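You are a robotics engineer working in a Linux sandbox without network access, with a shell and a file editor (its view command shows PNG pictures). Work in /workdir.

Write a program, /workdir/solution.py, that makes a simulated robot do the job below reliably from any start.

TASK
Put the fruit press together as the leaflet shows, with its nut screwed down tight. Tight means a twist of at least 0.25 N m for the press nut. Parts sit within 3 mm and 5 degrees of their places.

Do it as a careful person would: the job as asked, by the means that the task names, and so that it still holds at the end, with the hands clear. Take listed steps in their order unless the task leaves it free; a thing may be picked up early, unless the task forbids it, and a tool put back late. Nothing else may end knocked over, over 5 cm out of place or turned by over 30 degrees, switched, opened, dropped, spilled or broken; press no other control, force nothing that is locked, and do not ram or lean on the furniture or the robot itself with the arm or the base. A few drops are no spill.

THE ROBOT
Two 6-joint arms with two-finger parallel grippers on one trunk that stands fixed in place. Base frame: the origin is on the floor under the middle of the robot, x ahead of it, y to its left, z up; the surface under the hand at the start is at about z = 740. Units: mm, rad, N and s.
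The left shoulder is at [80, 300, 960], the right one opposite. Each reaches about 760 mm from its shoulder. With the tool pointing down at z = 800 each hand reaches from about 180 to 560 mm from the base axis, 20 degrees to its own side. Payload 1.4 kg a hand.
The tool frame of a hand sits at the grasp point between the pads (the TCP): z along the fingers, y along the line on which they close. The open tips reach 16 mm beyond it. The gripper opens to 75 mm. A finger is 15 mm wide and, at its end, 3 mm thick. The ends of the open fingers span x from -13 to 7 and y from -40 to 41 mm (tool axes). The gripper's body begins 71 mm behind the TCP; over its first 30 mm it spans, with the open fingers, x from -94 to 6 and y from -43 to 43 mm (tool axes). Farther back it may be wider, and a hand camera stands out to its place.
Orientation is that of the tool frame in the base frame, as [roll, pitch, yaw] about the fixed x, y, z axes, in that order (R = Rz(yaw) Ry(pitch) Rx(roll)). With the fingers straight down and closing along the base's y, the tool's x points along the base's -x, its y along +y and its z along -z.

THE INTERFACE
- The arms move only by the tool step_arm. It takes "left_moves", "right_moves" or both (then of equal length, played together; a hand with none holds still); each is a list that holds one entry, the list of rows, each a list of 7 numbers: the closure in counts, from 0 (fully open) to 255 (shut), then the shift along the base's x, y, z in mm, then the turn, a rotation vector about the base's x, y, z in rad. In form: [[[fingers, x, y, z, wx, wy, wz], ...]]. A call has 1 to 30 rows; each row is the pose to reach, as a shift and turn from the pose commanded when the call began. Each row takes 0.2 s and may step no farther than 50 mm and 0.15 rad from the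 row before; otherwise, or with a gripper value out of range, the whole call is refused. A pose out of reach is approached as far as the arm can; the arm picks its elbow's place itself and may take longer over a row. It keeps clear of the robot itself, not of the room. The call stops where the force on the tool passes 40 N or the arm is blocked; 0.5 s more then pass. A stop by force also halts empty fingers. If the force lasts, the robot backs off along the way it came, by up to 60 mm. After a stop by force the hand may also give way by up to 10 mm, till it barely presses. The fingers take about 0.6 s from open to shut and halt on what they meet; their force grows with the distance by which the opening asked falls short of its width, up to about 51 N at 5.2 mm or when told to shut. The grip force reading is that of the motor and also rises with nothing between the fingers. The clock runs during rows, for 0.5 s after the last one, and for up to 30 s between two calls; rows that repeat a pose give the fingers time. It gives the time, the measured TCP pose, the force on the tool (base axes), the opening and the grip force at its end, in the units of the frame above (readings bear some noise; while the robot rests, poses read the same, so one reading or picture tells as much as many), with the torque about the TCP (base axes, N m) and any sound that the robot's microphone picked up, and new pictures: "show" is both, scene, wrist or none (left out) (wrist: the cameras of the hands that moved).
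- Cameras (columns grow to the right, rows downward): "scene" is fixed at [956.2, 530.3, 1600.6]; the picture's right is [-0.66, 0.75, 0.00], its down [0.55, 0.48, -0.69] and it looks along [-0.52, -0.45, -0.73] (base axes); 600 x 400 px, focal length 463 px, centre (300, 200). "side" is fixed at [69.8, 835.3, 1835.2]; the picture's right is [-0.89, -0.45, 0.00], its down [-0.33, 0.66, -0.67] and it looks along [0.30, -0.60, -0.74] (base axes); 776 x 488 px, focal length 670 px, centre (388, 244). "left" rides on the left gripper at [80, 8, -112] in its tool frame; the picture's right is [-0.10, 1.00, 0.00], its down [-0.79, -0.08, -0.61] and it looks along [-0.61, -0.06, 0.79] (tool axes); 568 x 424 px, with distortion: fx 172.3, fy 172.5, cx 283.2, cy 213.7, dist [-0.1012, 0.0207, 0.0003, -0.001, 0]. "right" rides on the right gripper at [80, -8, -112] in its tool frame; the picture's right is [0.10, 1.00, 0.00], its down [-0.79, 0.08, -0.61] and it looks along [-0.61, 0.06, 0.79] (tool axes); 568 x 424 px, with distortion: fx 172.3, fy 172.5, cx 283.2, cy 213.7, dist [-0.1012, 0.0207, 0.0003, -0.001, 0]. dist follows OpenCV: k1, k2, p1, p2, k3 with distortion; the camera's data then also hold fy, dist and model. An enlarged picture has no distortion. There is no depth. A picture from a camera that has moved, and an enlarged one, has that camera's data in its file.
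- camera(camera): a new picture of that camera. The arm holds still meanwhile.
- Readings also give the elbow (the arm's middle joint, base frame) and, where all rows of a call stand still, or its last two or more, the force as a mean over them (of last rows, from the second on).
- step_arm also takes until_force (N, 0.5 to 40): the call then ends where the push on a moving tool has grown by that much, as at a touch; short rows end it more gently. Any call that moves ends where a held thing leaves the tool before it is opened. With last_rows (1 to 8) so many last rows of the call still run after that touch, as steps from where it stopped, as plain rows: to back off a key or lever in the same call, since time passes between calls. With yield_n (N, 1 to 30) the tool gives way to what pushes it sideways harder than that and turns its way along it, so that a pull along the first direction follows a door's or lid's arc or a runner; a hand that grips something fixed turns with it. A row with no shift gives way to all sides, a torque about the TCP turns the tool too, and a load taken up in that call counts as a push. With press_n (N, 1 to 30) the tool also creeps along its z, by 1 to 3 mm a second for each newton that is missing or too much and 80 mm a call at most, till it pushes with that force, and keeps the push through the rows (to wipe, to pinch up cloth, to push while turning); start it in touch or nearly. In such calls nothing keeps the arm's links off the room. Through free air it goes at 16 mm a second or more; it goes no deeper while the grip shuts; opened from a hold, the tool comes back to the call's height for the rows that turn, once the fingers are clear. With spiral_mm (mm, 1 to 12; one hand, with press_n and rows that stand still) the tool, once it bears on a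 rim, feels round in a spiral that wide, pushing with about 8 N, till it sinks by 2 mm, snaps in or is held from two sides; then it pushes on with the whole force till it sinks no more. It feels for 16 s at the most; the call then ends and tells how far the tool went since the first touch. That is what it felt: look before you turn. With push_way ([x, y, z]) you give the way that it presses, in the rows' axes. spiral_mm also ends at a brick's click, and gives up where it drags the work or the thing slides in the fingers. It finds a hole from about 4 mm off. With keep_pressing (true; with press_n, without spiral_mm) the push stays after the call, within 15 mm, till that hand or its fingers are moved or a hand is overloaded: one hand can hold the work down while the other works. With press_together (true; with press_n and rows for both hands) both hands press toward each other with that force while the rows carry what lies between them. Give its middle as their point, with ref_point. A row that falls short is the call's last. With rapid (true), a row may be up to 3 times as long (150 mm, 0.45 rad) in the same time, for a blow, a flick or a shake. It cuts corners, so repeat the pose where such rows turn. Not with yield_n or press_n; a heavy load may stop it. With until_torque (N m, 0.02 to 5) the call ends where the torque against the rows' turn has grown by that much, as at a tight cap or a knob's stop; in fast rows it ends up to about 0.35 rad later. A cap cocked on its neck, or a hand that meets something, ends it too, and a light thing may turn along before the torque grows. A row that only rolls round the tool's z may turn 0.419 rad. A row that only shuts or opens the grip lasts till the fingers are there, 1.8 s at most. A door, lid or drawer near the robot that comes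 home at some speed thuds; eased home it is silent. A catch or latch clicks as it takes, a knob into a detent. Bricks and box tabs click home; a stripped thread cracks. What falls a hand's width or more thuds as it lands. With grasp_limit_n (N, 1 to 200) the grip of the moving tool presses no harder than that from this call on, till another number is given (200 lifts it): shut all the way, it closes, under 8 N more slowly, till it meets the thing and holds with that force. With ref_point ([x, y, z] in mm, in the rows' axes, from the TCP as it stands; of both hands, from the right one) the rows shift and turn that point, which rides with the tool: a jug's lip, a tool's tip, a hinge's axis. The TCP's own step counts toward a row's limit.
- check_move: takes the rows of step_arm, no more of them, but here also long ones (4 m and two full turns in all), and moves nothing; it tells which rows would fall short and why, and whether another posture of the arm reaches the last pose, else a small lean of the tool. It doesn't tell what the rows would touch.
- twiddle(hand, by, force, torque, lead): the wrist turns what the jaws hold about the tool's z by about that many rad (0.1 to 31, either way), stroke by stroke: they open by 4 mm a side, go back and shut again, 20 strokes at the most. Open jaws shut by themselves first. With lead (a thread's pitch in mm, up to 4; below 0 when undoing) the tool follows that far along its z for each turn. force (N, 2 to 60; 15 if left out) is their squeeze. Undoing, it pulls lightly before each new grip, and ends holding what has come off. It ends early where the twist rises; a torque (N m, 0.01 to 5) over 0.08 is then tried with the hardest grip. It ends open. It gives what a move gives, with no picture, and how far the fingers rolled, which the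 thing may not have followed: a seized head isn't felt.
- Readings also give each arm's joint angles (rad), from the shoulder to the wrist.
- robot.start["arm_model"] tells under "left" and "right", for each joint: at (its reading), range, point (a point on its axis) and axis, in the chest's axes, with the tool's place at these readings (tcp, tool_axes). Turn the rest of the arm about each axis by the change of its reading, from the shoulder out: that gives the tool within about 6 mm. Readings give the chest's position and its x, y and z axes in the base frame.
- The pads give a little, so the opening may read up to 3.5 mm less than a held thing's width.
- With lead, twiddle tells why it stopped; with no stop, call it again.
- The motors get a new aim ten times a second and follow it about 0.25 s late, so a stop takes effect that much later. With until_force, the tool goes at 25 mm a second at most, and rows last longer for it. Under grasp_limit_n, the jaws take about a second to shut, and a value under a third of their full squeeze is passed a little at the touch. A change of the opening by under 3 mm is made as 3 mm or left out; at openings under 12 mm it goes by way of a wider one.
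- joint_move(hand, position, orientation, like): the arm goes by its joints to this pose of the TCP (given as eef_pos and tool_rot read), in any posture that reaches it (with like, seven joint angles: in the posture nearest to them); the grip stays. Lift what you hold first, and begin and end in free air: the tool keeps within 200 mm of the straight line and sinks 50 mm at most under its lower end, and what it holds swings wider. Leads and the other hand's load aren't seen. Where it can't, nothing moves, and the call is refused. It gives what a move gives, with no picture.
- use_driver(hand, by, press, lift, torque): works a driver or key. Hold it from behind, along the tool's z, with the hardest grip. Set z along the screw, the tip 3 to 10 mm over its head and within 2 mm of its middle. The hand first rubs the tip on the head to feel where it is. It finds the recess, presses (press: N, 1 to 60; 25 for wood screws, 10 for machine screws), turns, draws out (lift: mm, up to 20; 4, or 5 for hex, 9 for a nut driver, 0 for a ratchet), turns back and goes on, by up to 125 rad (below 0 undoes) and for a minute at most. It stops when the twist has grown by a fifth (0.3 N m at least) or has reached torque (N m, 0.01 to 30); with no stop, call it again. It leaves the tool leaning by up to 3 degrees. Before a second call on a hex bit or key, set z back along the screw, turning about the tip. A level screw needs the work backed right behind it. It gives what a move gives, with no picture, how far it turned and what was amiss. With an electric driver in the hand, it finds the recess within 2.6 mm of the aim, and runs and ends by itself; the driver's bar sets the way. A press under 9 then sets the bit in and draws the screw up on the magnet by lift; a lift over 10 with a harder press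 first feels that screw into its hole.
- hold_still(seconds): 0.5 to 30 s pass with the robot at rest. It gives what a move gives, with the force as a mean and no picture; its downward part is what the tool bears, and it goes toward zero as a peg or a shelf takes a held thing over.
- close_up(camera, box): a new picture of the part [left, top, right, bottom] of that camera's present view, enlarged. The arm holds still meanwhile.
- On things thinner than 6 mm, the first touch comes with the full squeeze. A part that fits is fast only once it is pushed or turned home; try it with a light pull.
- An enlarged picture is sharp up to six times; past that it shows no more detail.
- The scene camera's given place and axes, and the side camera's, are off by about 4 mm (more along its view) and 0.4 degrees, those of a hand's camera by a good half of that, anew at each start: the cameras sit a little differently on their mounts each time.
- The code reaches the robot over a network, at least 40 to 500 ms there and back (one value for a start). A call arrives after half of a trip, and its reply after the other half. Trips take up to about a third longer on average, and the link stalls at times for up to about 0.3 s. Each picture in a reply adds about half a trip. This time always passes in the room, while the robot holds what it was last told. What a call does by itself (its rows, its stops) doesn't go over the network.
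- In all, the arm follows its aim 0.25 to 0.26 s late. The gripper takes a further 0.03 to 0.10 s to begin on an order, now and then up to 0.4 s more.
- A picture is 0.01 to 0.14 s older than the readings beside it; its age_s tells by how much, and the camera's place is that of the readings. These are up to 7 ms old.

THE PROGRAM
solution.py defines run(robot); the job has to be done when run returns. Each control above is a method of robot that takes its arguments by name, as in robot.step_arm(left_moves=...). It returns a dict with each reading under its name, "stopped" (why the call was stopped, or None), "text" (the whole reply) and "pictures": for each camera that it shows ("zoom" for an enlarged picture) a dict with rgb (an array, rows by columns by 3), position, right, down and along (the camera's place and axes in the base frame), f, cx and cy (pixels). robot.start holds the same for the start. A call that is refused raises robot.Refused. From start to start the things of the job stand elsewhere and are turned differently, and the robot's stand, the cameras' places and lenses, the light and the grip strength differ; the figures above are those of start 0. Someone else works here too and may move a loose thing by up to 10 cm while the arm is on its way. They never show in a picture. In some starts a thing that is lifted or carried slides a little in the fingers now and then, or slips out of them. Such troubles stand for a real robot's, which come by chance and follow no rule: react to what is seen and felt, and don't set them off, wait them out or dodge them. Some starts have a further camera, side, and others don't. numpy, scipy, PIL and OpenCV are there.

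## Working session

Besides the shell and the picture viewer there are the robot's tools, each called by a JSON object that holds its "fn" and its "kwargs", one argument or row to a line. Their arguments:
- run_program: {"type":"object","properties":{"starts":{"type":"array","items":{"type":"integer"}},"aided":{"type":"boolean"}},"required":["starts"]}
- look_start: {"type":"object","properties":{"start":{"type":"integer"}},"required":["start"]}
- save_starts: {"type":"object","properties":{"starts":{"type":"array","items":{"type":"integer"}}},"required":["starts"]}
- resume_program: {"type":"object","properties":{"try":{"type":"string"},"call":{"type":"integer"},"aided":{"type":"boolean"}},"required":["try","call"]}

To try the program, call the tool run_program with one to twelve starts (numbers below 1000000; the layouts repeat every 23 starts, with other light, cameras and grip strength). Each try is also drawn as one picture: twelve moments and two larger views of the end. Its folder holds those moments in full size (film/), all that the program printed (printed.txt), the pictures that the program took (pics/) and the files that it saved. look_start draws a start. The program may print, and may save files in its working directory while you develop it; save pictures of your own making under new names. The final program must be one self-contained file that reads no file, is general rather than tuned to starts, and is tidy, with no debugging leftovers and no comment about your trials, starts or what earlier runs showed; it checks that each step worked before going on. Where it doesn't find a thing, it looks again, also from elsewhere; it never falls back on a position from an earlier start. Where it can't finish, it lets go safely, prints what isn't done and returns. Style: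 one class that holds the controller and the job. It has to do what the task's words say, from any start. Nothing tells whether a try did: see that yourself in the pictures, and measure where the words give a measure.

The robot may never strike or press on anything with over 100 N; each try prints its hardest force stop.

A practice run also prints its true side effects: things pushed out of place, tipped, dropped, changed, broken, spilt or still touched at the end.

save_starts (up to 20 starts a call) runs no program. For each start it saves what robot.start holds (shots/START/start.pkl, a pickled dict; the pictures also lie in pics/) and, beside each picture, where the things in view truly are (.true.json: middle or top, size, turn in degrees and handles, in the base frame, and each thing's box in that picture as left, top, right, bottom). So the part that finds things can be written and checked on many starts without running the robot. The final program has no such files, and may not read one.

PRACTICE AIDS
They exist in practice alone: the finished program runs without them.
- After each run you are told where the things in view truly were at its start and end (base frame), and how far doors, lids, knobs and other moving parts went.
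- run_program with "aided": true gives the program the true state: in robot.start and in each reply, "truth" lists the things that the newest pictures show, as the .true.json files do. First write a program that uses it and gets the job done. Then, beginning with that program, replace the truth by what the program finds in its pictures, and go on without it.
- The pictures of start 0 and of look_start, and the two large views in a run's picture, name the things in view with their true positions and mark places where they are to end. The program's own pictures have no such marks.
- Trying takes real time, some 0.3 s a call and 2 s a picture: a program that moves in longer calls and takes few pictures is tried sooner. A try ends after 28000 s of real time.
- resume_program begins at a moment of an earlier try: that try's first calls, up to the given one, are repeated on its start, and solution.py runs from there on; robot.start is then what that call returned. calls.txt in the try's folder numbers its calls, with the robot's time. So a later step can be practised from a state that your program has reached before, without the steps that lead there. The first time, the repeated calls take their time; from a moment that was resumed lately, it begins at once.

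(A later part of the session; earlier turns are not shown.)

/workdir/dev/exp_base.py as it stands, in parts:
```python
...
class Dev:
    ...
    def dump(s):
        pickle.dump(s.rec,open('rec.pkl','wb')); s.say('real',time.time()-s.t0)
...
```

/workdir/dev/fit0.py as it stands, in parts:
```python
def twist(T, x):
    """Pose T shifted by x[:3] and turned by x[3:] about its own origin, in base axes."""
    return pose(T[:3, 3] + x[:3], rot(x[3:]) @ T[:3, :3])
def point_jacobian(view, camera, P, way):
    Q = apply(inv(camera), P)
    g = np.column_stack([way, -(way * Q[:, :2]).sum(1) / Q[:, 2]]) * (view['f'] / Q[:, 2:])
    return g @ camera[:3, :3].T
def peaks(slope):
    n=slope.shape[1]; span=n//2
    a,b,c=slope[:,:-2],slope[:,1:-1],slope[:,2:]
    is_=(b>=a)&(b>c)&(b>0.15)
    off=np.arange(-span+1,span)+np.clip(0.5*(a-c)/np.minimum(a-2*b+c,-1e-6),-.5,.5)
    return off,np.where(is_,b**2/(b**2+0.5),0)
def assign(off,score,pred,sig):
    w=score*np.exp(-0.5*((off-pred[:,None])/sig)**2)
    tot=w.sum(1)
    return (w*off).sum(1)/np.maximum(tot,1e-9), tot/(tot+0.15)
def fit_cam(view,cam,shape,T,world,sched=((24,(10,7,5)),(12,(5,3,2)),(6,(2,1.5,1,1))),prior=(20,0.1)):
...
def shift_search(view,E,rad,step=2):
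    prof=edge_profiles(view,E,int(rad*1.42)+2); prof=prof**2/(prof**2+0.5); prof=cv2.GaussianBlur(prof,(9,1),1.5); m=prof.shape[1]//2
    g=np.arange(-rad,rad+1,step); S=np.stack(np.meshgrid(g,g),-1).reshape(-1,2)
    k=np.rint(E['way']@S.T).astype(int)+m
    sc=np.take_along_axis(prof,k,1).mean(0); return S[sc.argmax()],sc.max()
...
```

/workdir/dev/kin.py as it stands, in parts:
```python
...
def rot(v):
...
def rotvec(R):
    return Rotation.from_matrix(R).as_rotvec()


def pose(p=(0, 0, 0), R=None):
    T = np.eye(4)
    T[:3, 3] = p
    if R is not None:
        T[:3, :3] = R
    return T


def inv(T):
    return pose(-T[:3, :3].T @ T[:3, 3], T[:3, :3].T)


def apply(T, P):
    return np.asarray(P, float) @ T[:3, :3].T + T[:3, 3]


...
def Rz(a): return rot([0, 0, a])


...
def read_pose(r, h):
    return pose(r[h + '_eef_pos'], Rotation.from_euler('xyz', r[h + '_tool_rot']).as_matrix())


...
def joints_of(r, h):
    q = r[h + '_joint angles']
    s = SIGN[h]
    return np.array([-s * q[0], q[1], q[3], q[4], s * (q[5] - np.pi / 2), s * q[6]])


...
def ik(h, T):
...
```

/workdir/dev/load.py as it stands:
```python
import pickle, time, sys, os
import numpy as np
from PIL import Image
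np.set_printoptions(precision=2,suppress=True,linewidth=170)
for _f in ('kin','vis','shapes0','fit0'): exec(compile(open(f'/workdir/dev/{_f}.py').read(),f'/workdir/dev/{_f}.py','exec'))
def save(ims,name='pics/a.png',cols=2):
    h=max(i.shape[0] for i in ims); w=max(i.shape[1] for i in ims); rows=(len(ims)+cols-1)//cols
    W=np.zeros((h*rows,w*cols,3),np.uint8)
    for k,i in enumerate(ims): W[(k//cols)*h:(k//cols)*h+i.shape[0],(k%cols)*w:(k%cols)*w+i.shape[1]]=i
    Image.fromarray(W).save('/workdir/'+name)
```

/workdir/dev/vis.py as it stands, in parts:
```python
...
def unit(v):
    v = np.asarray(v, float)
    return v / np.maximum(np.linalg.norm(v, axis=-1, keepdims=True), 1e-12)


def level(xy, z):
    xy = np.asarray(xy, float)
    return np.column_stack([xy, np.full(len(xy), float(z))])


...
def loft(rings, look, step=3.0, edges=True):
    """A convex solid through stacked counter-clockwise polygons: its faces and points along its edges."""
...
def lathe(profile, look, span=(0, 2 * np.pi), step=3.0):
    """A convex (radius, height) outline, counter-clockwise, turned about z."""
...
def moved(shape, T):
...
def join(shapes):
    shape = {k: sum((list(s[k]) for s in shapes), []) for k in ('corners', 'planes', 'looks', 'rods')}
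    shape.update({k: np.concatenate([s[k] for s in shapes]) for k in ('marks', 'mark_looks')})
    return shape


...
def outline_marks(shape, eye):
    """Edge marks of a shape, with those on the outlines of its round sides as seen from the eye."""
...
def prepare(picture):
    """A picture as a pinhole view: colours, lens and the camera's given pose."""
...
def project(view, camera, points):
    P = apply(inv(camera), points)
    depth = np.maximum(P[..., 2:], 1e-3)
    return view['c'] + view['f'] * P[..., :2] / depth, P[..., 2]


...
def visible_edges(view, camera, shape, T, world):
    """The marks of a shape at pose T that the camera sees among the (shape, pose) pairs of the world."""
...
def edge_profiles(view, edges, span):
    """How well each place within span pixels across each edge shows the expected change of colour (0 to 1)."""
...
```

View /workdir/pics/a.png

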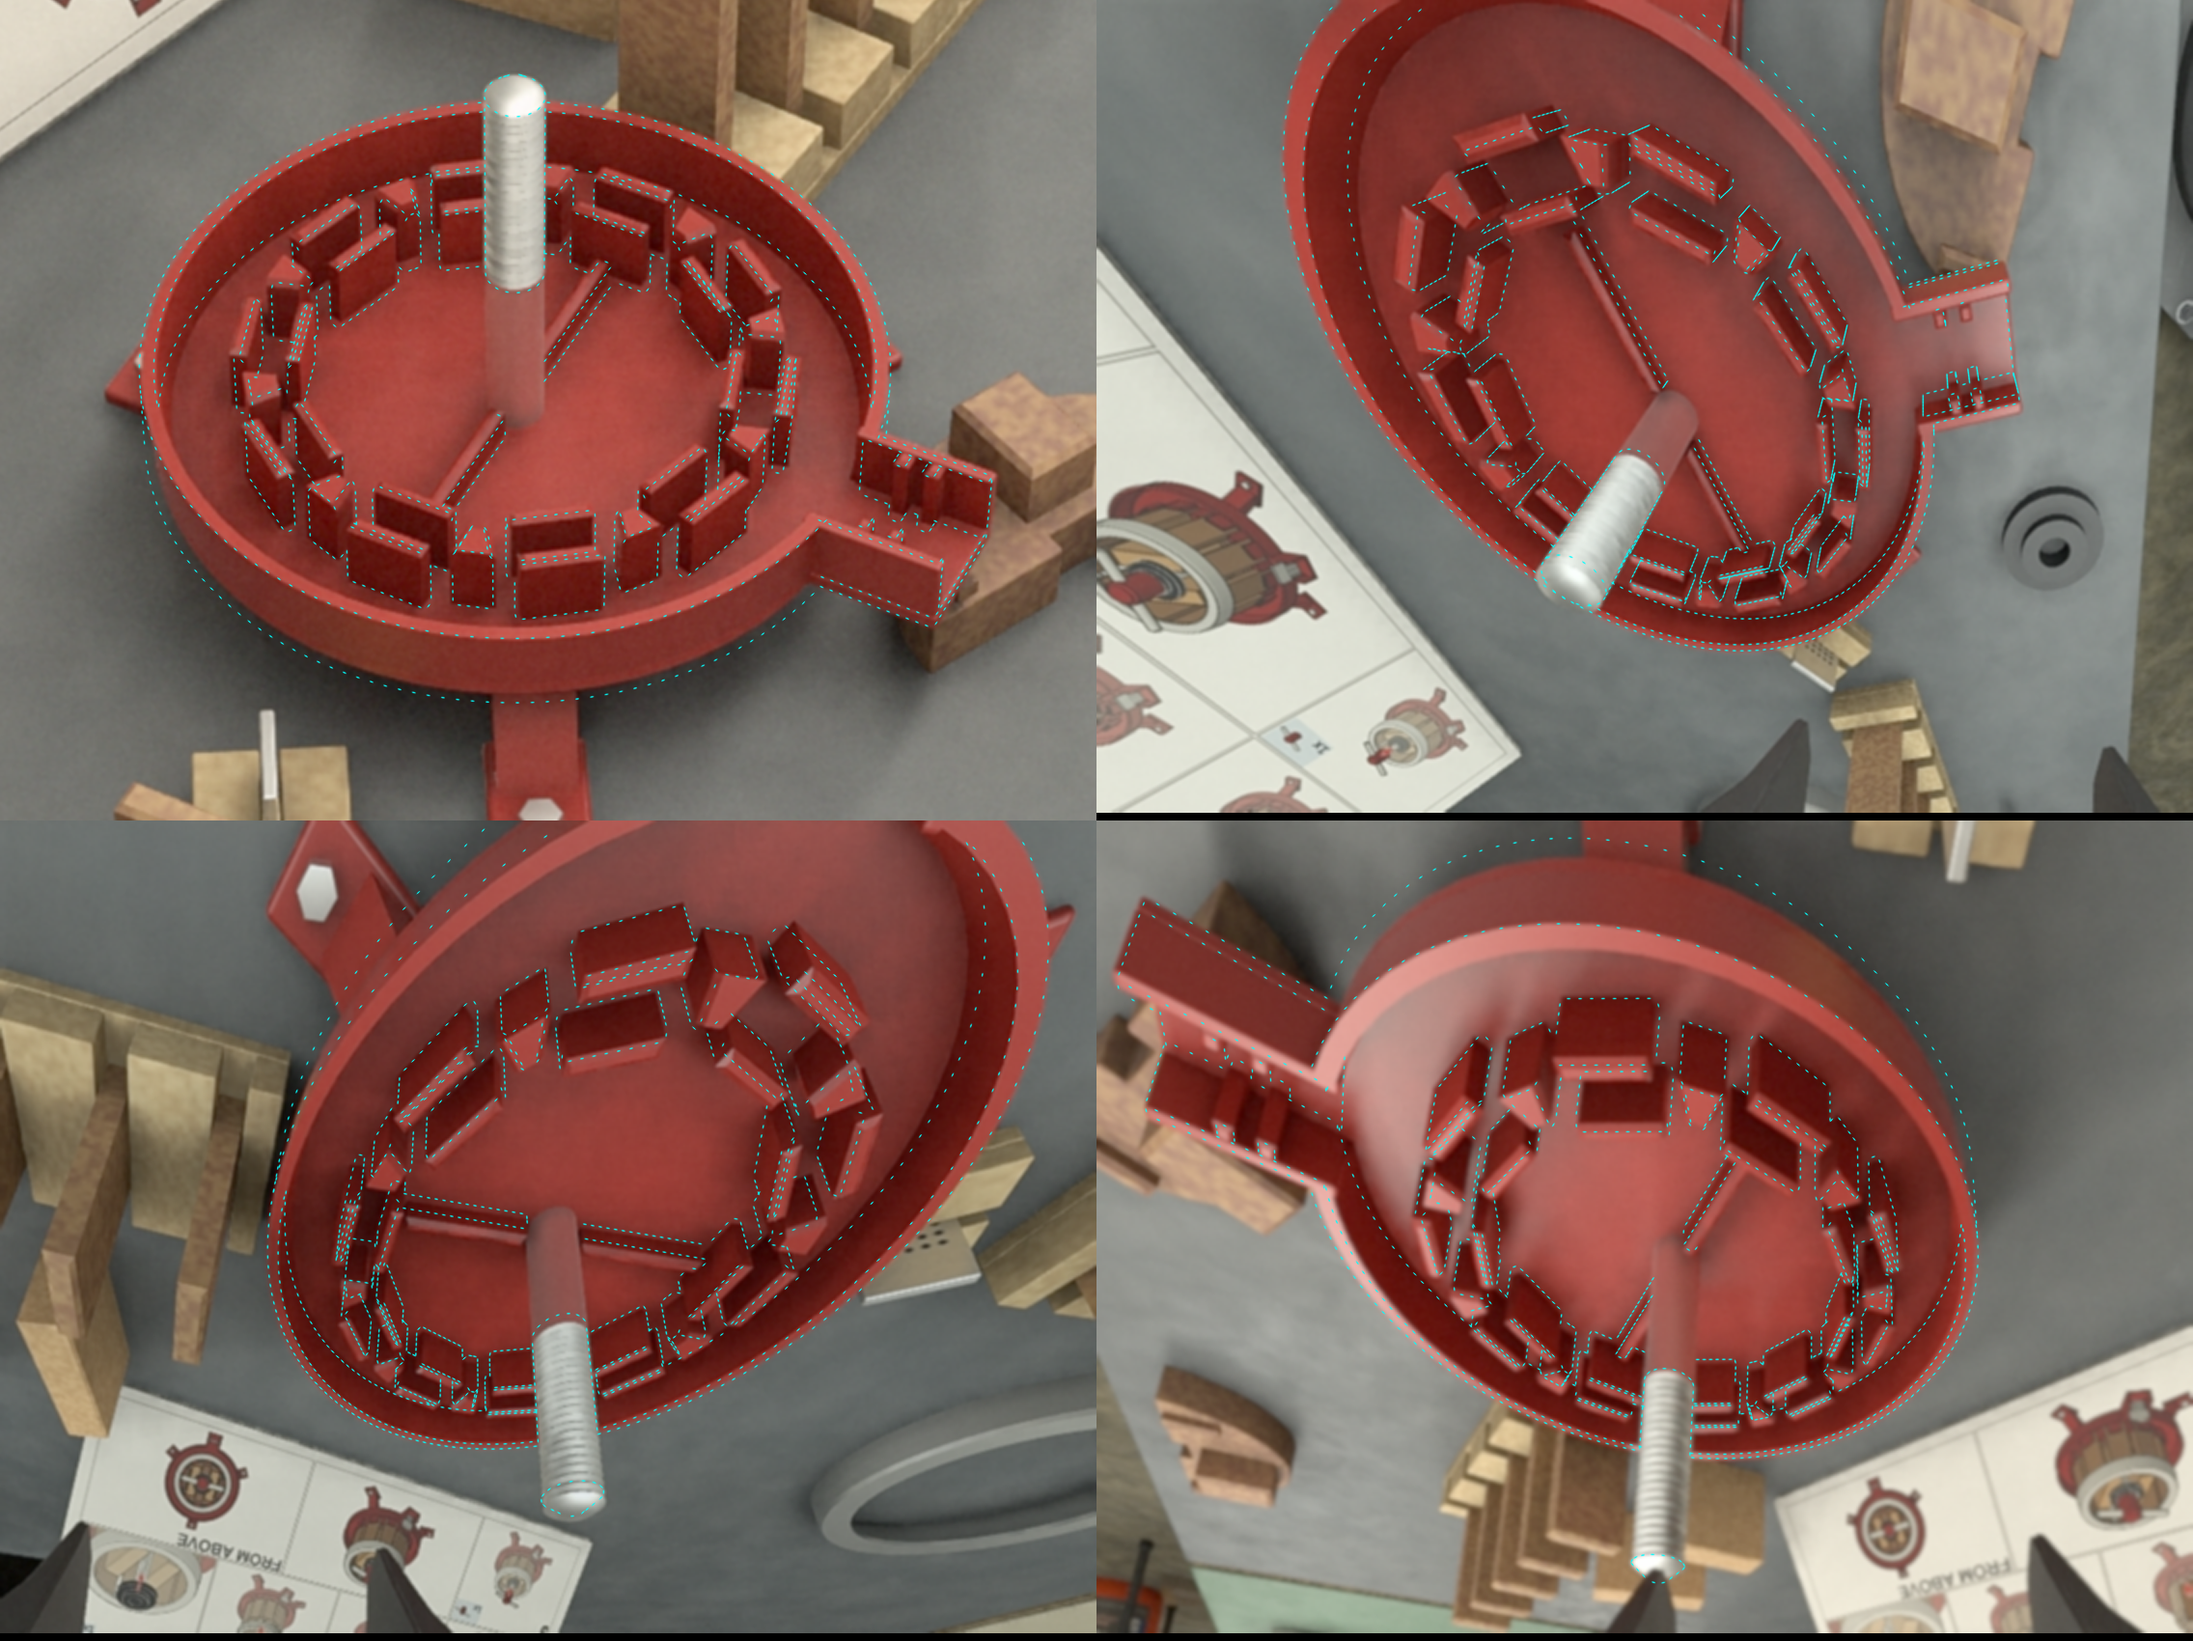

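```bash
cd /workdir; cat > dev/shapes0.py <<'EOF'
from types import SimpleNamespace as NS
BENCH_Z = 740.0
def only(shape, keep):
    shape=dict(shape); shape['marks']=shape['marks'][keep]; shape['mark_looks']=shape['mark_looks'][keep]; return shape
BASE_DIM=dict(Ro=104,Rob=99,Ri=100,Rib=96,bot=36,floor=40,rim=62,sp_o=18,sp_i=15,sp_x=136,sp_top=62,sl_a=110,sl_b=113.5,sl_c=118.5,sl_d=122,sl_y=10,sl_top=62,
  iw0=59,iw1=62,ow0=74,ow1=77,iww=11,oww=12,wtop=62,ch=1.5,chd=2.5,d0=64,d1=74,dw0=2.5,dw1=5.5,dch=1.2,dtop=62,rib_w=1.5,rib_h=48,rib0=10,sr=8,stop=160,stip=165,stipr=3,thr=95,fo=130,fw=14,fh=4)
def base_shape(D,step=3.0):
    d=NS(**D); S=[]
    gap=0.165
    S.append(lathe([(d.Rib,d.floor),(d.Rob-2,d.bot),(d.Rob,d.bot),(d.Ro,d.rim),(d.Ri,d.rim)],RED,span=(-np.pi+gap,np.pi-gap),step=4))
    m=S[-1]['marks']; r=np.hypot(m[:,0,0],m[:,0,1]); low=np.abs(m[:,0,2]-d.floor)<1e-6
    m[low,2]=m[low,3]*0+[0,0,1]; m[low,3]=-m[low,0]*[1,1,0]/r[low,None]
    # floor-wall line: shown as an edge of the wall
    m[low,2]=m[low,3]; m[low,3]=[0,0,-1]
    S[-1]=only(S[-1],np.abs(r-(d.Rob-2))>1e-6)
    a=np.linspace(0,2*np.pi,24,endpoint=False); disc=np.column_stack([np.cos(a),np.sin(a)])*(d.Rob-0.5)
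    S.append(loft([level(disc,d.bot),level(disc,d.floor)],RED,edges=False))
    S.append(box(-d.sp_x,-95,-d.sp_o+.1,d.sp_o-.1,d.bot,d.floor,RED))
    for s in (0,1):
        def yy(a,b): return (a,b) if s else (-b,-a)
        S.append(box(-d.sp_x,-98,*yy(d.sp_i,d.sp_o),d.floor,d.sp_top,RED))
        S.append(box(-d.sl_b,-d.sl_a,*yy(d.sl_y,d.sp_i),d.floor,d.sl_top,RED))
        S.append(box(-d.sl_d,-d.sl_c,*yy(d.sl_y,d.sp_i),d.floor,d.sl_top,RED))
        S.append(box(-d.rib_w,d.rib_w,*yy(d.rib0,58),d.floor,d.rib_h,RED))
    pocket=join([box(d.iw0,d.iw1,-d.iww,d.iww,d.floor,d.wtop,RED,bevel=(0,d.ch,0,0),drop=d.chd),box(d.ow0,d.ow1,-d.oww,d.oww,d.floor,d.wtop,RED,bevel=(d.ch,0,0,0),drop=d.chd)])
    f=[(d.d0,-d.dw0),(d.d1,-d.dw1),(d.d1,d.dw1),(d.d0,d.dw0)]; t=[(x,y-np.sign(y)*d.dch) for x,y in f]
    div=loft([level(f,d.floor),level(f,d.dtop-d.chd),level(t,d.dtop)],RED)
    for k in range(10):
        S.append(moved(pocket,pose(R=Rz(np.radians(18+36*k))))); S.append(moved(div,pose(R=Rz(np.radians(36*k)))))
    for k in range(3):
        foot=box(95,d.fo,-d.fw,d.fw,0,d.fh,RED); foot=only(foot,foot['marks'][:,0,0]>110)
        S.append(moved(foot,pose(R=Rz(np.radians(120*k)))))
    S.append(lathe([(0,d.thr),(d.sr,d.thr),(d.sr,d.stop),(d.stipr,d.stip),(0,d.stip)],STEEL))
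    low=lathe([(0,d.floor),(d.sr,d.floor),(d.sr,d.thr),(0,d.thr)],RED); low['rods']=[]; S.append(only(low,slice(0,0)))
    return join(S)
EOF
cat > dev/ba.py <<'EOF'
import scipy.linalg as sla
def bundle(make,D,obs,cams,objs,free,sched,extra=lambda o:[],dsig=3.0,verbose=True):
    """obs: dict(view,cam(key),obj(key)); cams[key]=dict(T,T0,sig); objs[key]=dict(T,T0,sig(6))"""
    D=dict(D); D0=dict(D); ix={}; n=len(free)
    for k in cams: ix['c',k]=n; n+=6
    for k in objs: ix['o',k]=n; n+=6
    for span,sig in sched:
        S=make(D); Sd=[make({**D,k:D[k]+1e-4}) for k in free]
        H=np.zeros((n,n)); b=np.zeros(n); st=[]
        for o in obs:
            v=o['view']; cam=cams[o['cam']]['T']; T=objs[o['obj']]['T']
            E=visible_edges(v,cam,S,T,[(S,T)]+extra(o))
            if len(E['uv'])<5: continue
            off,sc=peaks(edge_profiles(v,E,span)); tgt,w=assign(off,sc,np.zeros(len(off)),sig)
            P=apply(T,E['local']); g=point_jacobian(v,cam,P,E['way']); eye=apply(inv(T),cam[:3,3])
            gl=g@T[:3,:3]; Js=[]
            for s2 in Sd:
                m=outline_marks(s2,eye)[0] if len(S['rods'])<300 and any(abs(a[1]-b_[1]).max()>0 for a,b_ in zip(s2['rods'],S['rods'])) else None
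                if m is None: m=outline_marks(S,eye)[0].copy() if S['rods'] else S['marks'].copy(); ok_=len(s2['marks'])==len(S['marks']); m[:len(S['marks'])]=s2['marks'] if ok_ else S['marks']
                try: dj=((m[E['index'],0]-E['local'])*gl).sum(1)/1e-4
                except IndexError: dj=np.zeros(len(gl))
                if np.abs(dj).max()>200: dj*=0
                Js.append(dj)
            J=np.hstack([np.array(Js).T.reshape(len(g),-1),-g,-np.cross(P-cam[:3,3],g),g,np.cross(P-T[:3,3],g)])
            idx=np.r_[np.arange(len(free)),ix['c',o['cam']]+np.arange(6),ix['o',o['obj']]+np.arange(6)]
            W=w/sig**2/4; H[np.ix_(idx,idx)]+=J.T@(J*W[:,None]); b[idx]+=J.T@(W*tgt)
            o['w']=w.mean(); o['rms']=np.sqrt((w*tgt**2).sum()/w.sum()); st.append((o['w'],o['rms']))
        for i,k in enumerate(free): H[i,i]+=1/dsig**2; b[i]-=(D[k]-D0[k])/dsig**2
        for tag,G in(('c',cams),('o',objs)):
            for k,c in G.items():
                i=ix[tag,k]; L=1/np.array(c['sig'],float)**2; x0=np.r_[c['T'][:3,3]-c['T0'][:3,3],rotvec(c['T'][:3,:3]@c['T0'][:3,:3].T)]
                H[np.arange(i,i+6),np.arange(i,i+6)]+=L; b[i:i+6]-=L*x0
        x=np.linalg.solve(H,b)
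        for i,k in enumerate(free): D[k]+=x[i]
        for tag,G in(('c',cams),('o',objs)):
            for k,c in G.items(): c['T']=twist(c['T'],x[ix[tag,k]:ix[tag,k]+6])
        if verbose: print(span,sig,np.mean(st,0),flush=True)
    sd=np.sqrt(np.diag(np.linalg.inv(H))[:len(free)])
    print(', '.join(f'{k}={D[k]:.2f}({s:.2f})' for k,s in zip(free,sd)))
    return D
def coarse(v,cam,S,T,world,rad=44):
    best=None
    for roll in (-0.04,0,0.04):
        c=cam@pose(R=Rz(roll)); E=visible_edges(v,c,S,T,world); sh,sc=shift_search(v,E,rad)
        a=unit(np.r_[(E['uv'].mean(0)-v['c'])/v['f'],1]); b=unit(np.r_[(E['uv'].mean(0)+sh-v['c'])/v['f'],1])
        c=c@pose(R=rot(np.cross(b,a))); c,E=fit_cam(v,c,S,T,world)
        if best is None or E['w'].mean()>best[1]['w'].mean(): best=c,E
    return best
EOF
sed -i "s/'fit0')/'fit0','ba')/" dev/load.py
cat > dev/t2.py <<'EOF'
exec(open('/workdir/dev/load.py').read())
S=base_shape(BASE_DIM); obs=[];cams={};objs={}
guess={0:(520,-63),3:(515,-60),12:(530,-40)}
for s in (0,3,12):
    rec=pickle.load(open(f'runs/004_start{s}/rec.pkl','rb')); o3=pickle.load(open(f'runs/003_start{s}/out.pkl','rb'))
    v=prepare(rec[1]['pic']); best=None
    for yaw in np.radians(np.arange(-20,21,4)):
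        T=pose([*guess[s],740],Rz(yaw)); E=visible_edges(v,v['given'],S,T,[(S,T)]); sh,sc=shift_search(v,E,70,3)
        if best is None or sc>best[0]: best=sc,yaw,sh
    T=pose([*guess[s],740],Rz(best[1])); c=v['given']; uv=project(v,c,T[:3,3]+[0,0,55])[0]+best[2]; d=c[:3,:3]@np.r_[(uv-v['c'])/v['f'],1]
    T[:2,3]=(c[:3,3]+d*(795-c[2,3])/d[2])[:2]; print(s,best,T[:3,3])
    objs[s]=dict(T=T,T0=T,sig=[30,30,.01,1e-5,1e-5,.2])
    for r in rec:
        if 'grip' in r['name'] or 'wide' in r['name']: continue
        v=prepare(r['pic']); fixed=r['hand'] is None
        cam,E=coarse(v,v['given'],S,T,[(S,T)])
        key=(s,r['name']); print(r['name'],'%.2f'%E['w'].mean(),end='; ')
        if E['w'].mean()<0.45: continue
        cams[key]=dict(T=cam,T0=v['given'],sig=[4]*3+[.005]*3 if fixed else [100]*3+[1]*3); obs.append(dict(view=v,cam=key,obj=s,rec=r))
        if fixed:
            for n in('baseA','baseB'): obs.append(dict(view=prepare(o3['pics'][r['name'][:-4]+n]),cam=key,obj=s))
pickle.dump((obs,cams,objs),open('/tmp/b.pkl','wb'))
EOF
time python3 dev/t2.py; cat > dev/t3.py <<'EOF'
exec(open('/workdir/dev/load.py').read())
obs,cams,objs=pickle.load(open('/tmp/b.pkl','rb'))
D=bundle(base_shape,BASE_DIM,obs,cams,objs,list(BASE_DIM),[(14,6),(12,4),(10,3),(8,3),(8,2),(8,2),(6,1.5),(6,1.5),(6,1.2),(6,1.2),(6,1.2)])
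pickle.dump((obs,cams,objs,D),open('/tmp/b2.pkl','wb'))
print(np.array([o['w'] for o in obs]))
EOF
time python3 dev/t3.py
```

```text
0 (np.float64(0.36723158550019364), np.float64(0.0), array([ 5, -7])) [519.95 -68.86 740.  ]
scene_base 0.68; side_base 0.61; right_00 0.33; right_01 0.57; right_02 0.49; right_03 0.45; right_04 0.66; right_05 0.58; right_06 0.58; right_07 0.56; right_08 0.50; right_09 0.32; right_10 0.40; right_11 0.60; right_12 0.58; right_13 0.66; right_14 0.57; right_15 0.53; left_00 0.59; left_01 0.53; left_02 0.53; left_03 0.60; left_04 0.58; left_05 0.59; left_06 0.61; left_07 0.52; left_08 0.59; left_09 0.58; left_10 0.59; left_11 0.53; left_12 0.57; left_13 0.49; left_14 0.60; left_15 0.55; 3 (np.float64(0.17742193623841623), np.float64(0.0), array([ -1, -31])) [525.88 -42.12 740.  ]
scene_base 0.70; side_base 0.58; right_00 0.54; right_01 0.52; right_02 0.56; right_03 0.59; right_04 0.53; right_05 0.63; right_06 0.54; right_07 0.54; right_08 0.36; right_09 0.64; right_10 0.55; right_11 0.55; right_12 0.55; right_13 0.52; right_14 0.60; right_15 0.52; left_00 0.63; left_01 0.58; left_02 0.60; left_03 0.66; left_04 0.65; left_05 0.64; left_06 0.47; left_07 0.59; left_08 0.63; left_09 0.63; left_10 0.49; left_11 0.61; left_12 0.60; left_13 0.57; left_14 0.63; left_15 0.57; 12 (np.float64(0.23773144932826587), np.float64(0.0), array([-10,  26])) [516.73 -51.19 740.  ]
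scene_base 0.72; side_base 0.60; right_00 0.60; right_01 0.57; right_02 0.60; right_03 0.67; right_04 0.59; right_05 0.61; right_06 0.60; right_07 0.72; right_08 0.60; right_09 0.58; right_10 0.57; right_11 0.63; right_12 0.57; right_13 0.64; right_14 0.66; right_15 0.63; left_00 0.65; left_01 0.58; left_02 0.61; left_03 0.66; left_04 0.66; left_05 0.68; left_06 0.56; left_07 0.65; left_08 0.66; left_09 0.66; left_10 0.61; left_11 0.61; left_12 0.56; left_13 0.67; left_14 0.66; left_15 0.63; 14 6 [0.84 2.37]
12 4 [0.82 1.4 ]
10 3 [0.8  1.01]
8 3 [0.8  0.92]
8 2 [0.78 0.71]
8 2 [0.78 0.67]
6 1.5 [0.77 0.56]
6 1.5 [0.76 0.55]
6 1.2 [0.77 0.49]
6 1.2 [0.76 0.48]
6 1.2 [0.76 0.48]
Ro=102.33(0.14), Rob=100.40(0.14), Ri=98.11(0.13), Rib=95.23(0.13), bot=40.10(0.21), floor=44.12(0.19), rim=64.14(0.20), sp_o=19.44(0.04), sp_i=15.78(0.05), sp_x=135.27(0.18), sp_top=63.95(0.20), sl_a=109.07(0.17), sl_b=112.96(0.17), sl_c=117.88(0.18), sl_d=121.79(0.18), sl_y=11.03(0.07), sl_top=63.09(0.23), iw0=57.87(0.08), iw1=61.92(0.08), ow0=72.45(0.10), ow1=77.57(0.10), iww=11.02(0.03), oww=11.00(0.02), wtop=64.70(0.20), ch=-0.01(0.03), chd=4.12(1.79), d0=65.55(0.09), d1=74.07(0.10), dw0=3.50(0.04), dw1=6.10(0.03), dch=-0.27(0.04), dtop=64.91(0.20), rib_w=1.94(0.03), rib_h=52.21(0.20), rib0=8.93(0.13), sr=8.16(0.02), stop=162.15(0.27), stip=164.58(0.90), stipr=4.42(1.59), thr=98.72(0.23), fo=126.09(0.18), fw=13.56(0.07), fh=4.40(0.21)
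[0.81 0.81 0.82 0.8  0.78 0.8  0.75 0.74 0.74 0.75 0.73 0.75 0.73 0.76 0.74 0.75 0.76 0.75 0.74 0.76 0.72 0.72 0.76 0.73 0.77 0.73 0.73 0.72 0.76 0.76 0.72 0.72 0.7
 0.74 0.71 0.82 0.81 0.82 0.77 0.75 0.76 0.7  0.72 0.71 0.72 0.7  0.73 0.7  0.73 0.74 0.72 0.76 0.71 0.72 0.72 0.72 0.78 0.76 0.76 0.8  0.77 0.79 0.78 0.77 0.76 0.79
 0.79 0.72 0.76 0.73 0.75 0.75 0.83 0.84 0.84 0.79 0.77 0.79 0.75 0.76 0.75 0.77 0.75 0.77 0.75 0.8  0.77 0.78 0.74 0.73 0.77 0.76 0.78 0.77 0.79 0.77 0.75 0.78 0.79
 0.79 0.75 0.77 0.8  0.79 0.73 0.75 0.74 0.78 0.78 0.76]
real	0m31.706s
user	0m58.906s
sys	0m1.534s

real	1m28.303s
user	2m37.680s
sys	0m1.009s
```

```bash
cd /workdir; cat > dev/t4.py <<'EOF'
exec(open('/workdir/dev/load.py').read())
obs,cams,objs,D=pickle.load(open('/tmp/b2.pkl','rb'))
data={}
for o in obs:
    r=o.get('rec')
    if r is None or r['hand'] is None: continue
    h=r['hand']; s=o['obj']; Tr=read_pose(r['r'],h); given=o['view']['given']; true=cams[o['cam']]['T']
    M=inv(Tr)@given; Tt=true@inv(M); q=joints_of(r['r'],h); qc=ik(h,r['cmd'][h])[0]
    data.setdefault((s,h),[]).append(dict(q=q,qc=qc,Tr=Tr,Tt=Tt,M=M,name=r['name'],w=o['w']))
pickle.dump(data,open('/tmp/kin.pkl','wb'))
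for k in [(0,'right'),(3,'left'),(12,'right')]:
    print(k,objs[k[0]]['T'][:3,3])
    for d in data[k]:
        print(d['name'][-2:],'q',np.degrees(d['q']).round(0),'dp',(d['Tt'][:3,3]-d['Tr'][:3,3]).round(1),'dr',np.degrees(rotvec(d['Tt'][:3,:3]@d['Tr'][:3,:3].T)).round(1),'dq',np.degrees(ik(k[1],d['Tt'])[0]-d['q']).round(1),'q-qc',np.degrees(d['q']-d['qc']).round(2))
EOF
python3 dev/t4.py
```

```text
(0, 'right') [517.95 -51.46 740.  ]
01 q [ 24.  26.  82.  41. -18. -18.] dp [-2.4 -3.2 -9. ] dr [ 0.4  2.9 -0.6] dq [-0.7  1.7 -1.5  2.4  1.4 -0.6] q-qc [ 0.09  0.64 -0.15  0.31  0.29  0.26]
02 q [36. 41. 44. 84. 16. 49.] dp [-4.8 -9.9 -5.1] dr [-1.5  3.  -1.6] dq [-0.8  0.9 -0.5  2.6  0.3 -0.8] q-qc [-0.11 -0.3  -0.   -0.06 -0.38 -0.44]
03 q [23. 25. 84. 36. 16. 14.] dp [-5.9 -4.2 -8.2] dr [-0.3  3.5 -0.6] dq [-0.5  1.3 -1.   2.8  0.9 -0.6] q-qc [ 0.18  0.82 -0.59  0.76 -0.27  0.42]
04 q [27. 47. 51. 45. -5.  1.] dp [ -1.8  -6.  -10. ] dr [-0.1  3.3 -0.7] dq [-0.8  2.6 -3.7  4.2  1.1 -0.6] q-qc [ 0.   -1.12  1.27 -1.1   0.23  0.09]
05 q [25. 27. 71. 52. 11. 18.] dp [-5.5 -4.3 -7.7] dr [-0.4  3.3 -0.9] dq [-0.5  1.3 -1.1  2.8  0.8 -0.8] q-qc [ 0.29  1.05 -0.58 -0.19 -0.59 -0.49]
06 q [ 39.  27.  82.  35. -30. -42.] dp [  1.4  -7.5 -10.6] dr [-0.3  2.6 -0.5] dq [-1.3  1.3 -0.8  1.7  1.6 -0. ] q-qc [-0.25 -0.27 -0.47  0.52  0.44  0.49]
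07 q [ 32.  34.  66.  52. -27. -23.] dp [-1.3 -4.  -8.7] dr [-0.1  2.7 -0.8] dq [-0.7  1.8 -1.9  2.6  1.2 -0.7] q-qc [ 0.24 -0.6   0.31  0.03 -0.4  -0.46]
08 q [31. 43. 53. 63. 27. 46.] dp [-6.1 -7.5 -6.6] dr [-1.3  3.4 -0.9] dq [-0.6  1.3 -1.3  3.3  0.4 -0.6] q-qc [ 0.09 -0.84  0.76 -0.46 -0.11 -0.4 ]
11 q [ 27.  45.  43.  69. -12. -30.] dp [-0.9 -5.7 -7. ] dr [ 0.1  2.9 -1.2] dq [-0.9  2.7 -3.7  3.7  1.2 -0.8] q-qc [-0.19 -0.76  0.49 -0.44  0.3   0.17]
12 q [ 25.  24.  75.  54.  -6. -28.] dp [-2.5 -3.5 -6.6] dr [ 0.1  3.  -0.9] dq [-0.8  1.7 -1.7  2.7  1.2 -0.7] q-qc [ 0.28  1.02 -1.25  0.37 -0.5  -0.43]
13 q [34. 45. 53. 45. -3. -9.] dp [ -1.7  -7.4 -10.5] dr [-0.6  3.2 -0.9] dq [-0.9  2.  -2.4  3.5  1.1 -0.7] q-qc [-0.12 -0.8   0.67 -0.28 -0.37 -0.41]
14 q [ 42.  21.  93.  26. -19.  -6.] dp [ -1.3  -7.5 -12.5] dr [-0.8  2.9 -0.6] dq [-1.1  1.3 -0.4  2.1  1.5 -0.4] q-qc [-0.12  0.74 -0.42  0.4   0.29 -0.76]
15 q [27. 34. 60. 60. 24. 28.] dp [-5.9 -5.4 -5.9] dr [-0.8  3.5 -0.9] dq [-0.5  1.4 -1.4  3.2  0.7 -0.8] q-qc [ 0.12 -1.18  1.11 -0.6  -0.39 -0.25]
(3, 'left') [521.61 -47.97 740.  ]
00 q [-26.  33.  74.  35. -17. -17.] dp [-5.7 10.9 -0.9] dr [-0.9  3.6  4.8] dq [ 1.1 -0.8  0.9  1.5  0.3  4.6] q-qc [ 0.39 -0.9   0.95 -0.63  0.22  0.28]
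01 q [-44.  29.  73.  49.  26.  22.] dp [-5.4  5.2 -1.8] dr [-2.2  0.3  4.6] dq [ 0.3 -1.3  2.1  0.3  0.5  5.2] q-qc [ 0.31  0.77 -0.17 -0.28 -0.84 -0.49]
02 q [-39.  41.  50.  56.   8.  -5.] dp [-7.7  5.8 -1.1] dr [-1.5  1.6  4.8] dq [ 0.2 -1.8  2.9 -0.   0.6  5.1] q-qc [-0.04 -0.47 -0.03 -0.04  0.18  0.15]
03 q [-33.  31.  63.  64. -18. -53.] dp [-5.1 11.8  0.5] dr [0.9 2.9 5.1] dq [ 0.9 -0.2 -0.3  2.2  0.8  4.4] q-qc [-0.12  0.89 -0.44  0.2   0.26  0.21]
04 q [-30.  38.  68.  34.   8.  17.] dp [-6.5  3.  -1.2] dr [-2.4  1.9  4.2] dq [ 0.2 -1.   1.5  0.7  0.3  5.1] q-qc [-0.26 -0.45 -0.53  0.68 -0.32 -0.31]
05 q [-27.  18.  89.  36. -24. -15.] dp [-7.   9.5 -0.8] dr [-0.3  4.2  4.3] dq [ 1.  -0.8  0.5  2.1  0.3  4.3] q-qc [-0.17  0.92 -0.29 -0.43  0.4   0.43]
06 q [-38.  37.  62.  44. -26. -28.] dp [-3.7 13.9 -3. ] dr [0.8 4.3 4.5] dq [ 1.1 -0.8  1.2  1.7  0.4  4.3] q-qc [ 0.16 -0.69  0.47 -0.29  0.36  0.18]
07 q [-57.  48.  47.  56.  32.  47.] dp [-4.   5.2 -3.4] dr [-2.3  0.3  4.3] dq [-0.1 -2.1  4.4 -1.2  0.8  5.3] q-qc [ 0.22 -0.81  0.7  -0.54 -0.46 -0.48]
08 q [-36.  48.  48.  47. -17. -15.] dp [-6.7  9.5 -2.6] dr [-0.1  3.8  4.5] dq [ 0.6 -1.3  2.   0.9  0.6  4.7] q-qc [-0.17  0.18 -0.32  0.52  0.22  0.22]
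09 q [-28.  18.  89.  34. -16. -11.] dp [-7.6  8.2 -1.2] dr [-0.9  3.7  4.4] dq [ 0.9 -1.   0.9  1.6  0.3  4.5] q-qc [-0.45  0.82 -0.73  0.61 -0.03 -0.14]
10 q [-29.  33.  75.  38. -29. -21.] dp [-4.6 12.8 -1. ] dr [0.5 4.3 4.7] dq [ 1.2 -0.8  0.7  2.1  0.6  4.4] q-qc [ 0.26 -0.39  0.03  0.14  0.23  0.17]
11 q [-41.  50.  36.  70.  39.  47.] dp [-2.2  1.7 -1.2] dr [-2.4 -1.3  4.1] dq [ 0.1 -1.5  3.  -0.6  0.6  5.3] q-qc [ 0.22 -0.7   0.57 -0.48 -0.48 -0.34]
12 q [-47.  30.  79.  35.   7.   3.] dp [-5.5 10.4 -2.7] dr [-1.1  2.2  4.9] dq [ 0.6 -1.6  2.3  0.4  0.5  4.9] q-qc [ 0.21  0.95 -0.52  0.64  0.29  0.48]
13 q [-48.  49.  37.  65.  22.  17.] dp [-5.2  6.2 -1.8] dr [-1.9  0.6  4.8] dq [ 0.2 -2.6  4.6 -1.   0.6  5.2] q-qc [ 0.18 -0.98  0.96 -0.46 -0.28 -0.13]
14 q [-32.  43.  63.  35.  15.  17.] dp [-6.2  3.3 -2.4] dr [-2.4  1.4  4.3] dq [ 0.2 -1.1  2.   0.3  0.4  5.1] q-qc [-0.11  0.71 -0.23  0.66  0.33  0.3 ]
15 q [-52.  43.  56.  49.  10.  22.] dp [-5.1  8.8 -3.2] dr [-0.9  1.7  5. ] dq [ 0.3 -2.   3.8 -0.5  0.8  5.2] q-qc [ 0.23  0.33  0.04  0.05  0.07 -0.34]
(12, 'right') [519.81 -49.48 740.  ]
00 q [39. 48. 37. 81. 12. 36.] dp [-4.8  4.6  1.2] dr [-0.3 -3.6 -2.3] dq [ 1.8 -5.6  9.9 -7.5 -3.6 -3.3] q-qc [-0.11 -1.11  0.88 -0.3  -0.6  -0.53]
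01 q [ 26.  30.  75.  43. -18. -18.] dp [-6.3  7.9  6.4] dr [ 0.  -3.4 -2.2] dq [ 2.1 -2.7  3.9 -3.2 -3.6 -3.1] q-qc [ 0.2   0.89 -0.61  0.6   0.46  0.37]
02 q [25. 30. 78. 37. 16. 13.] dp [-6.5  5.1  4.3] dr [-0.4 -2.6 -2.6] dq [ 1.8 -3.3  4.9 -4.5 -3.8 -2.8] q-qc [ 0.13  0.53  0.16 -0.14 -0.1  -0.35]
03 q [28. 55. 35. 53. -4.  2.] dp [-6.9  4.4  5.4] dr [ 0.2 -3.  -2.7] dq [ 1.6 -6.1 11.4 -7.8 -3.7 -2.5] q-qc [-0.34 -1.74  2.22 -1.3   0.55  0.37]
04 q [27. 32. 64. 54. 11. 18.] dp [-6.4  5.7  4.5] dr [-0.4 -3.  -2.5] dq [ 2.  -3.8  5.5 -4.7 -3.9 -3. ] q-qc [ 0.3   0.9   0.06 -0.85 -0.33 -0.34]
05 q [ 40.  32.  74.  37. -30. -42.] dp [-7.   7.4  6.9] dr [ 1.1 -3.4 -2.5] dq [ 2.1 -1.9  2.8 -2.5 -3.9 -3.4] q-qc [-0.15 -0.61 -0.7   0.69  0.34  0.45]
06 q [ 33.  40.  58.  56. -26. -23.] dp [-7.2  8.9  5.8] dr [ 0.4 -3.9 -2.2] dq [ 2.2 -3.   4.8 -3.8 -3.7 -3.4] q-qc [-0.04 -0.8   0.89 -0.41  0.07 -0.05]
07 q [32. 52. 36. 70. 27. 46.] dp [-6.3  4.7  0.6] dr [-0.8 -2.9 -2.2] dq [ 1.7 -6.3 11.7 -8.6 -3.6 -3.2] q-qc [ 0.22 -0.97  1.11 -0.79 -0.26 -0.51]
08 q [31. 25. 86. 46. 19. 54.] dp [-5.1  3.6  3.4] dr [-0.5 -3.  -2.2] dq [ 1.8 -3.   4.2 -4.4 -3.4 -3.1] q-qc [ 0.17  0.38  1.39  0.06  0.31 -0.33]
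09 q [13. 36. 71. 33. 21. 29.] dp [-6.2  3.   5.7] dr [-0.4 -2.4 -2.6] dq [ 1.3 -3.9  6.1 -5.1 -3.4 -2.5] q-qc [ 0.1  -0.58  0.2   0.18 -0.13  0.36]
10 q [ 26.  28.  70.  54.  -5. -27.] dp [-4.6  5.9  5.1] dr [-0.4 -3.2 -2.6] dq [ 1.9 -2.9  4.  -3.3 -3.7 -3.2] q-qc [-0.27  0.7   0.71 -0.85  0.32  0.73]
11 q [35. 55. 36. 52. -2. -8.] dp [-6.5  5.3  4.1] dr [ 0.4 -2.9 -2.9] dq [ 1.7 -5.5 10.4 -7.2 -3.9 -2.8] q-qc [-0.17 -0.53 -0.13  0.26 -0.23 -0.24]
12 q [ 43.  25.  87.  28. -19.  -6.] dp [-8.3  6.1  5.7] dr [ 1.2 -3.2 -2.6] dq [ 2.3 -1.9  3.1 -3.2 -4.2 -2.9] q-qc [-0.11  0.78  0.2   0.31  0.17 -0.33]
13 q [29. 42. 48. 65. 24. 28.] dp [-6.2  5.5  2.2] dr [-0.7 -2.8 -2.4] dq [ 1.8 -4.7  7.8 -6.3 -3.8 -3.1] q-qc [ 0.2  -0.75  0.67 -0.32 -0.34 -0.24]
14 q [21. 38. 61. 74. 42. 67.] dp [-4.7  2.5 -1.9] dr [-1.8 -2.6 -1.5] dq [ 1.5 -4.3  6.6 -6.4 -3.1 -3.4] q-qc [ 0.28  1.2  -0.82 -0.06 -0.45 -0.55]
15 q [43. 48. 35. 72.  4. 26.] dp [-6.6  6.8  2.5] dr [ 0.3 -3.3 -2.5] dq [ 2.1 -4.8  8.7 -6.5 -4.  -3.2] q-qc [-0.16 -0.43 -0.2   0.34  0.57  0.18]
```

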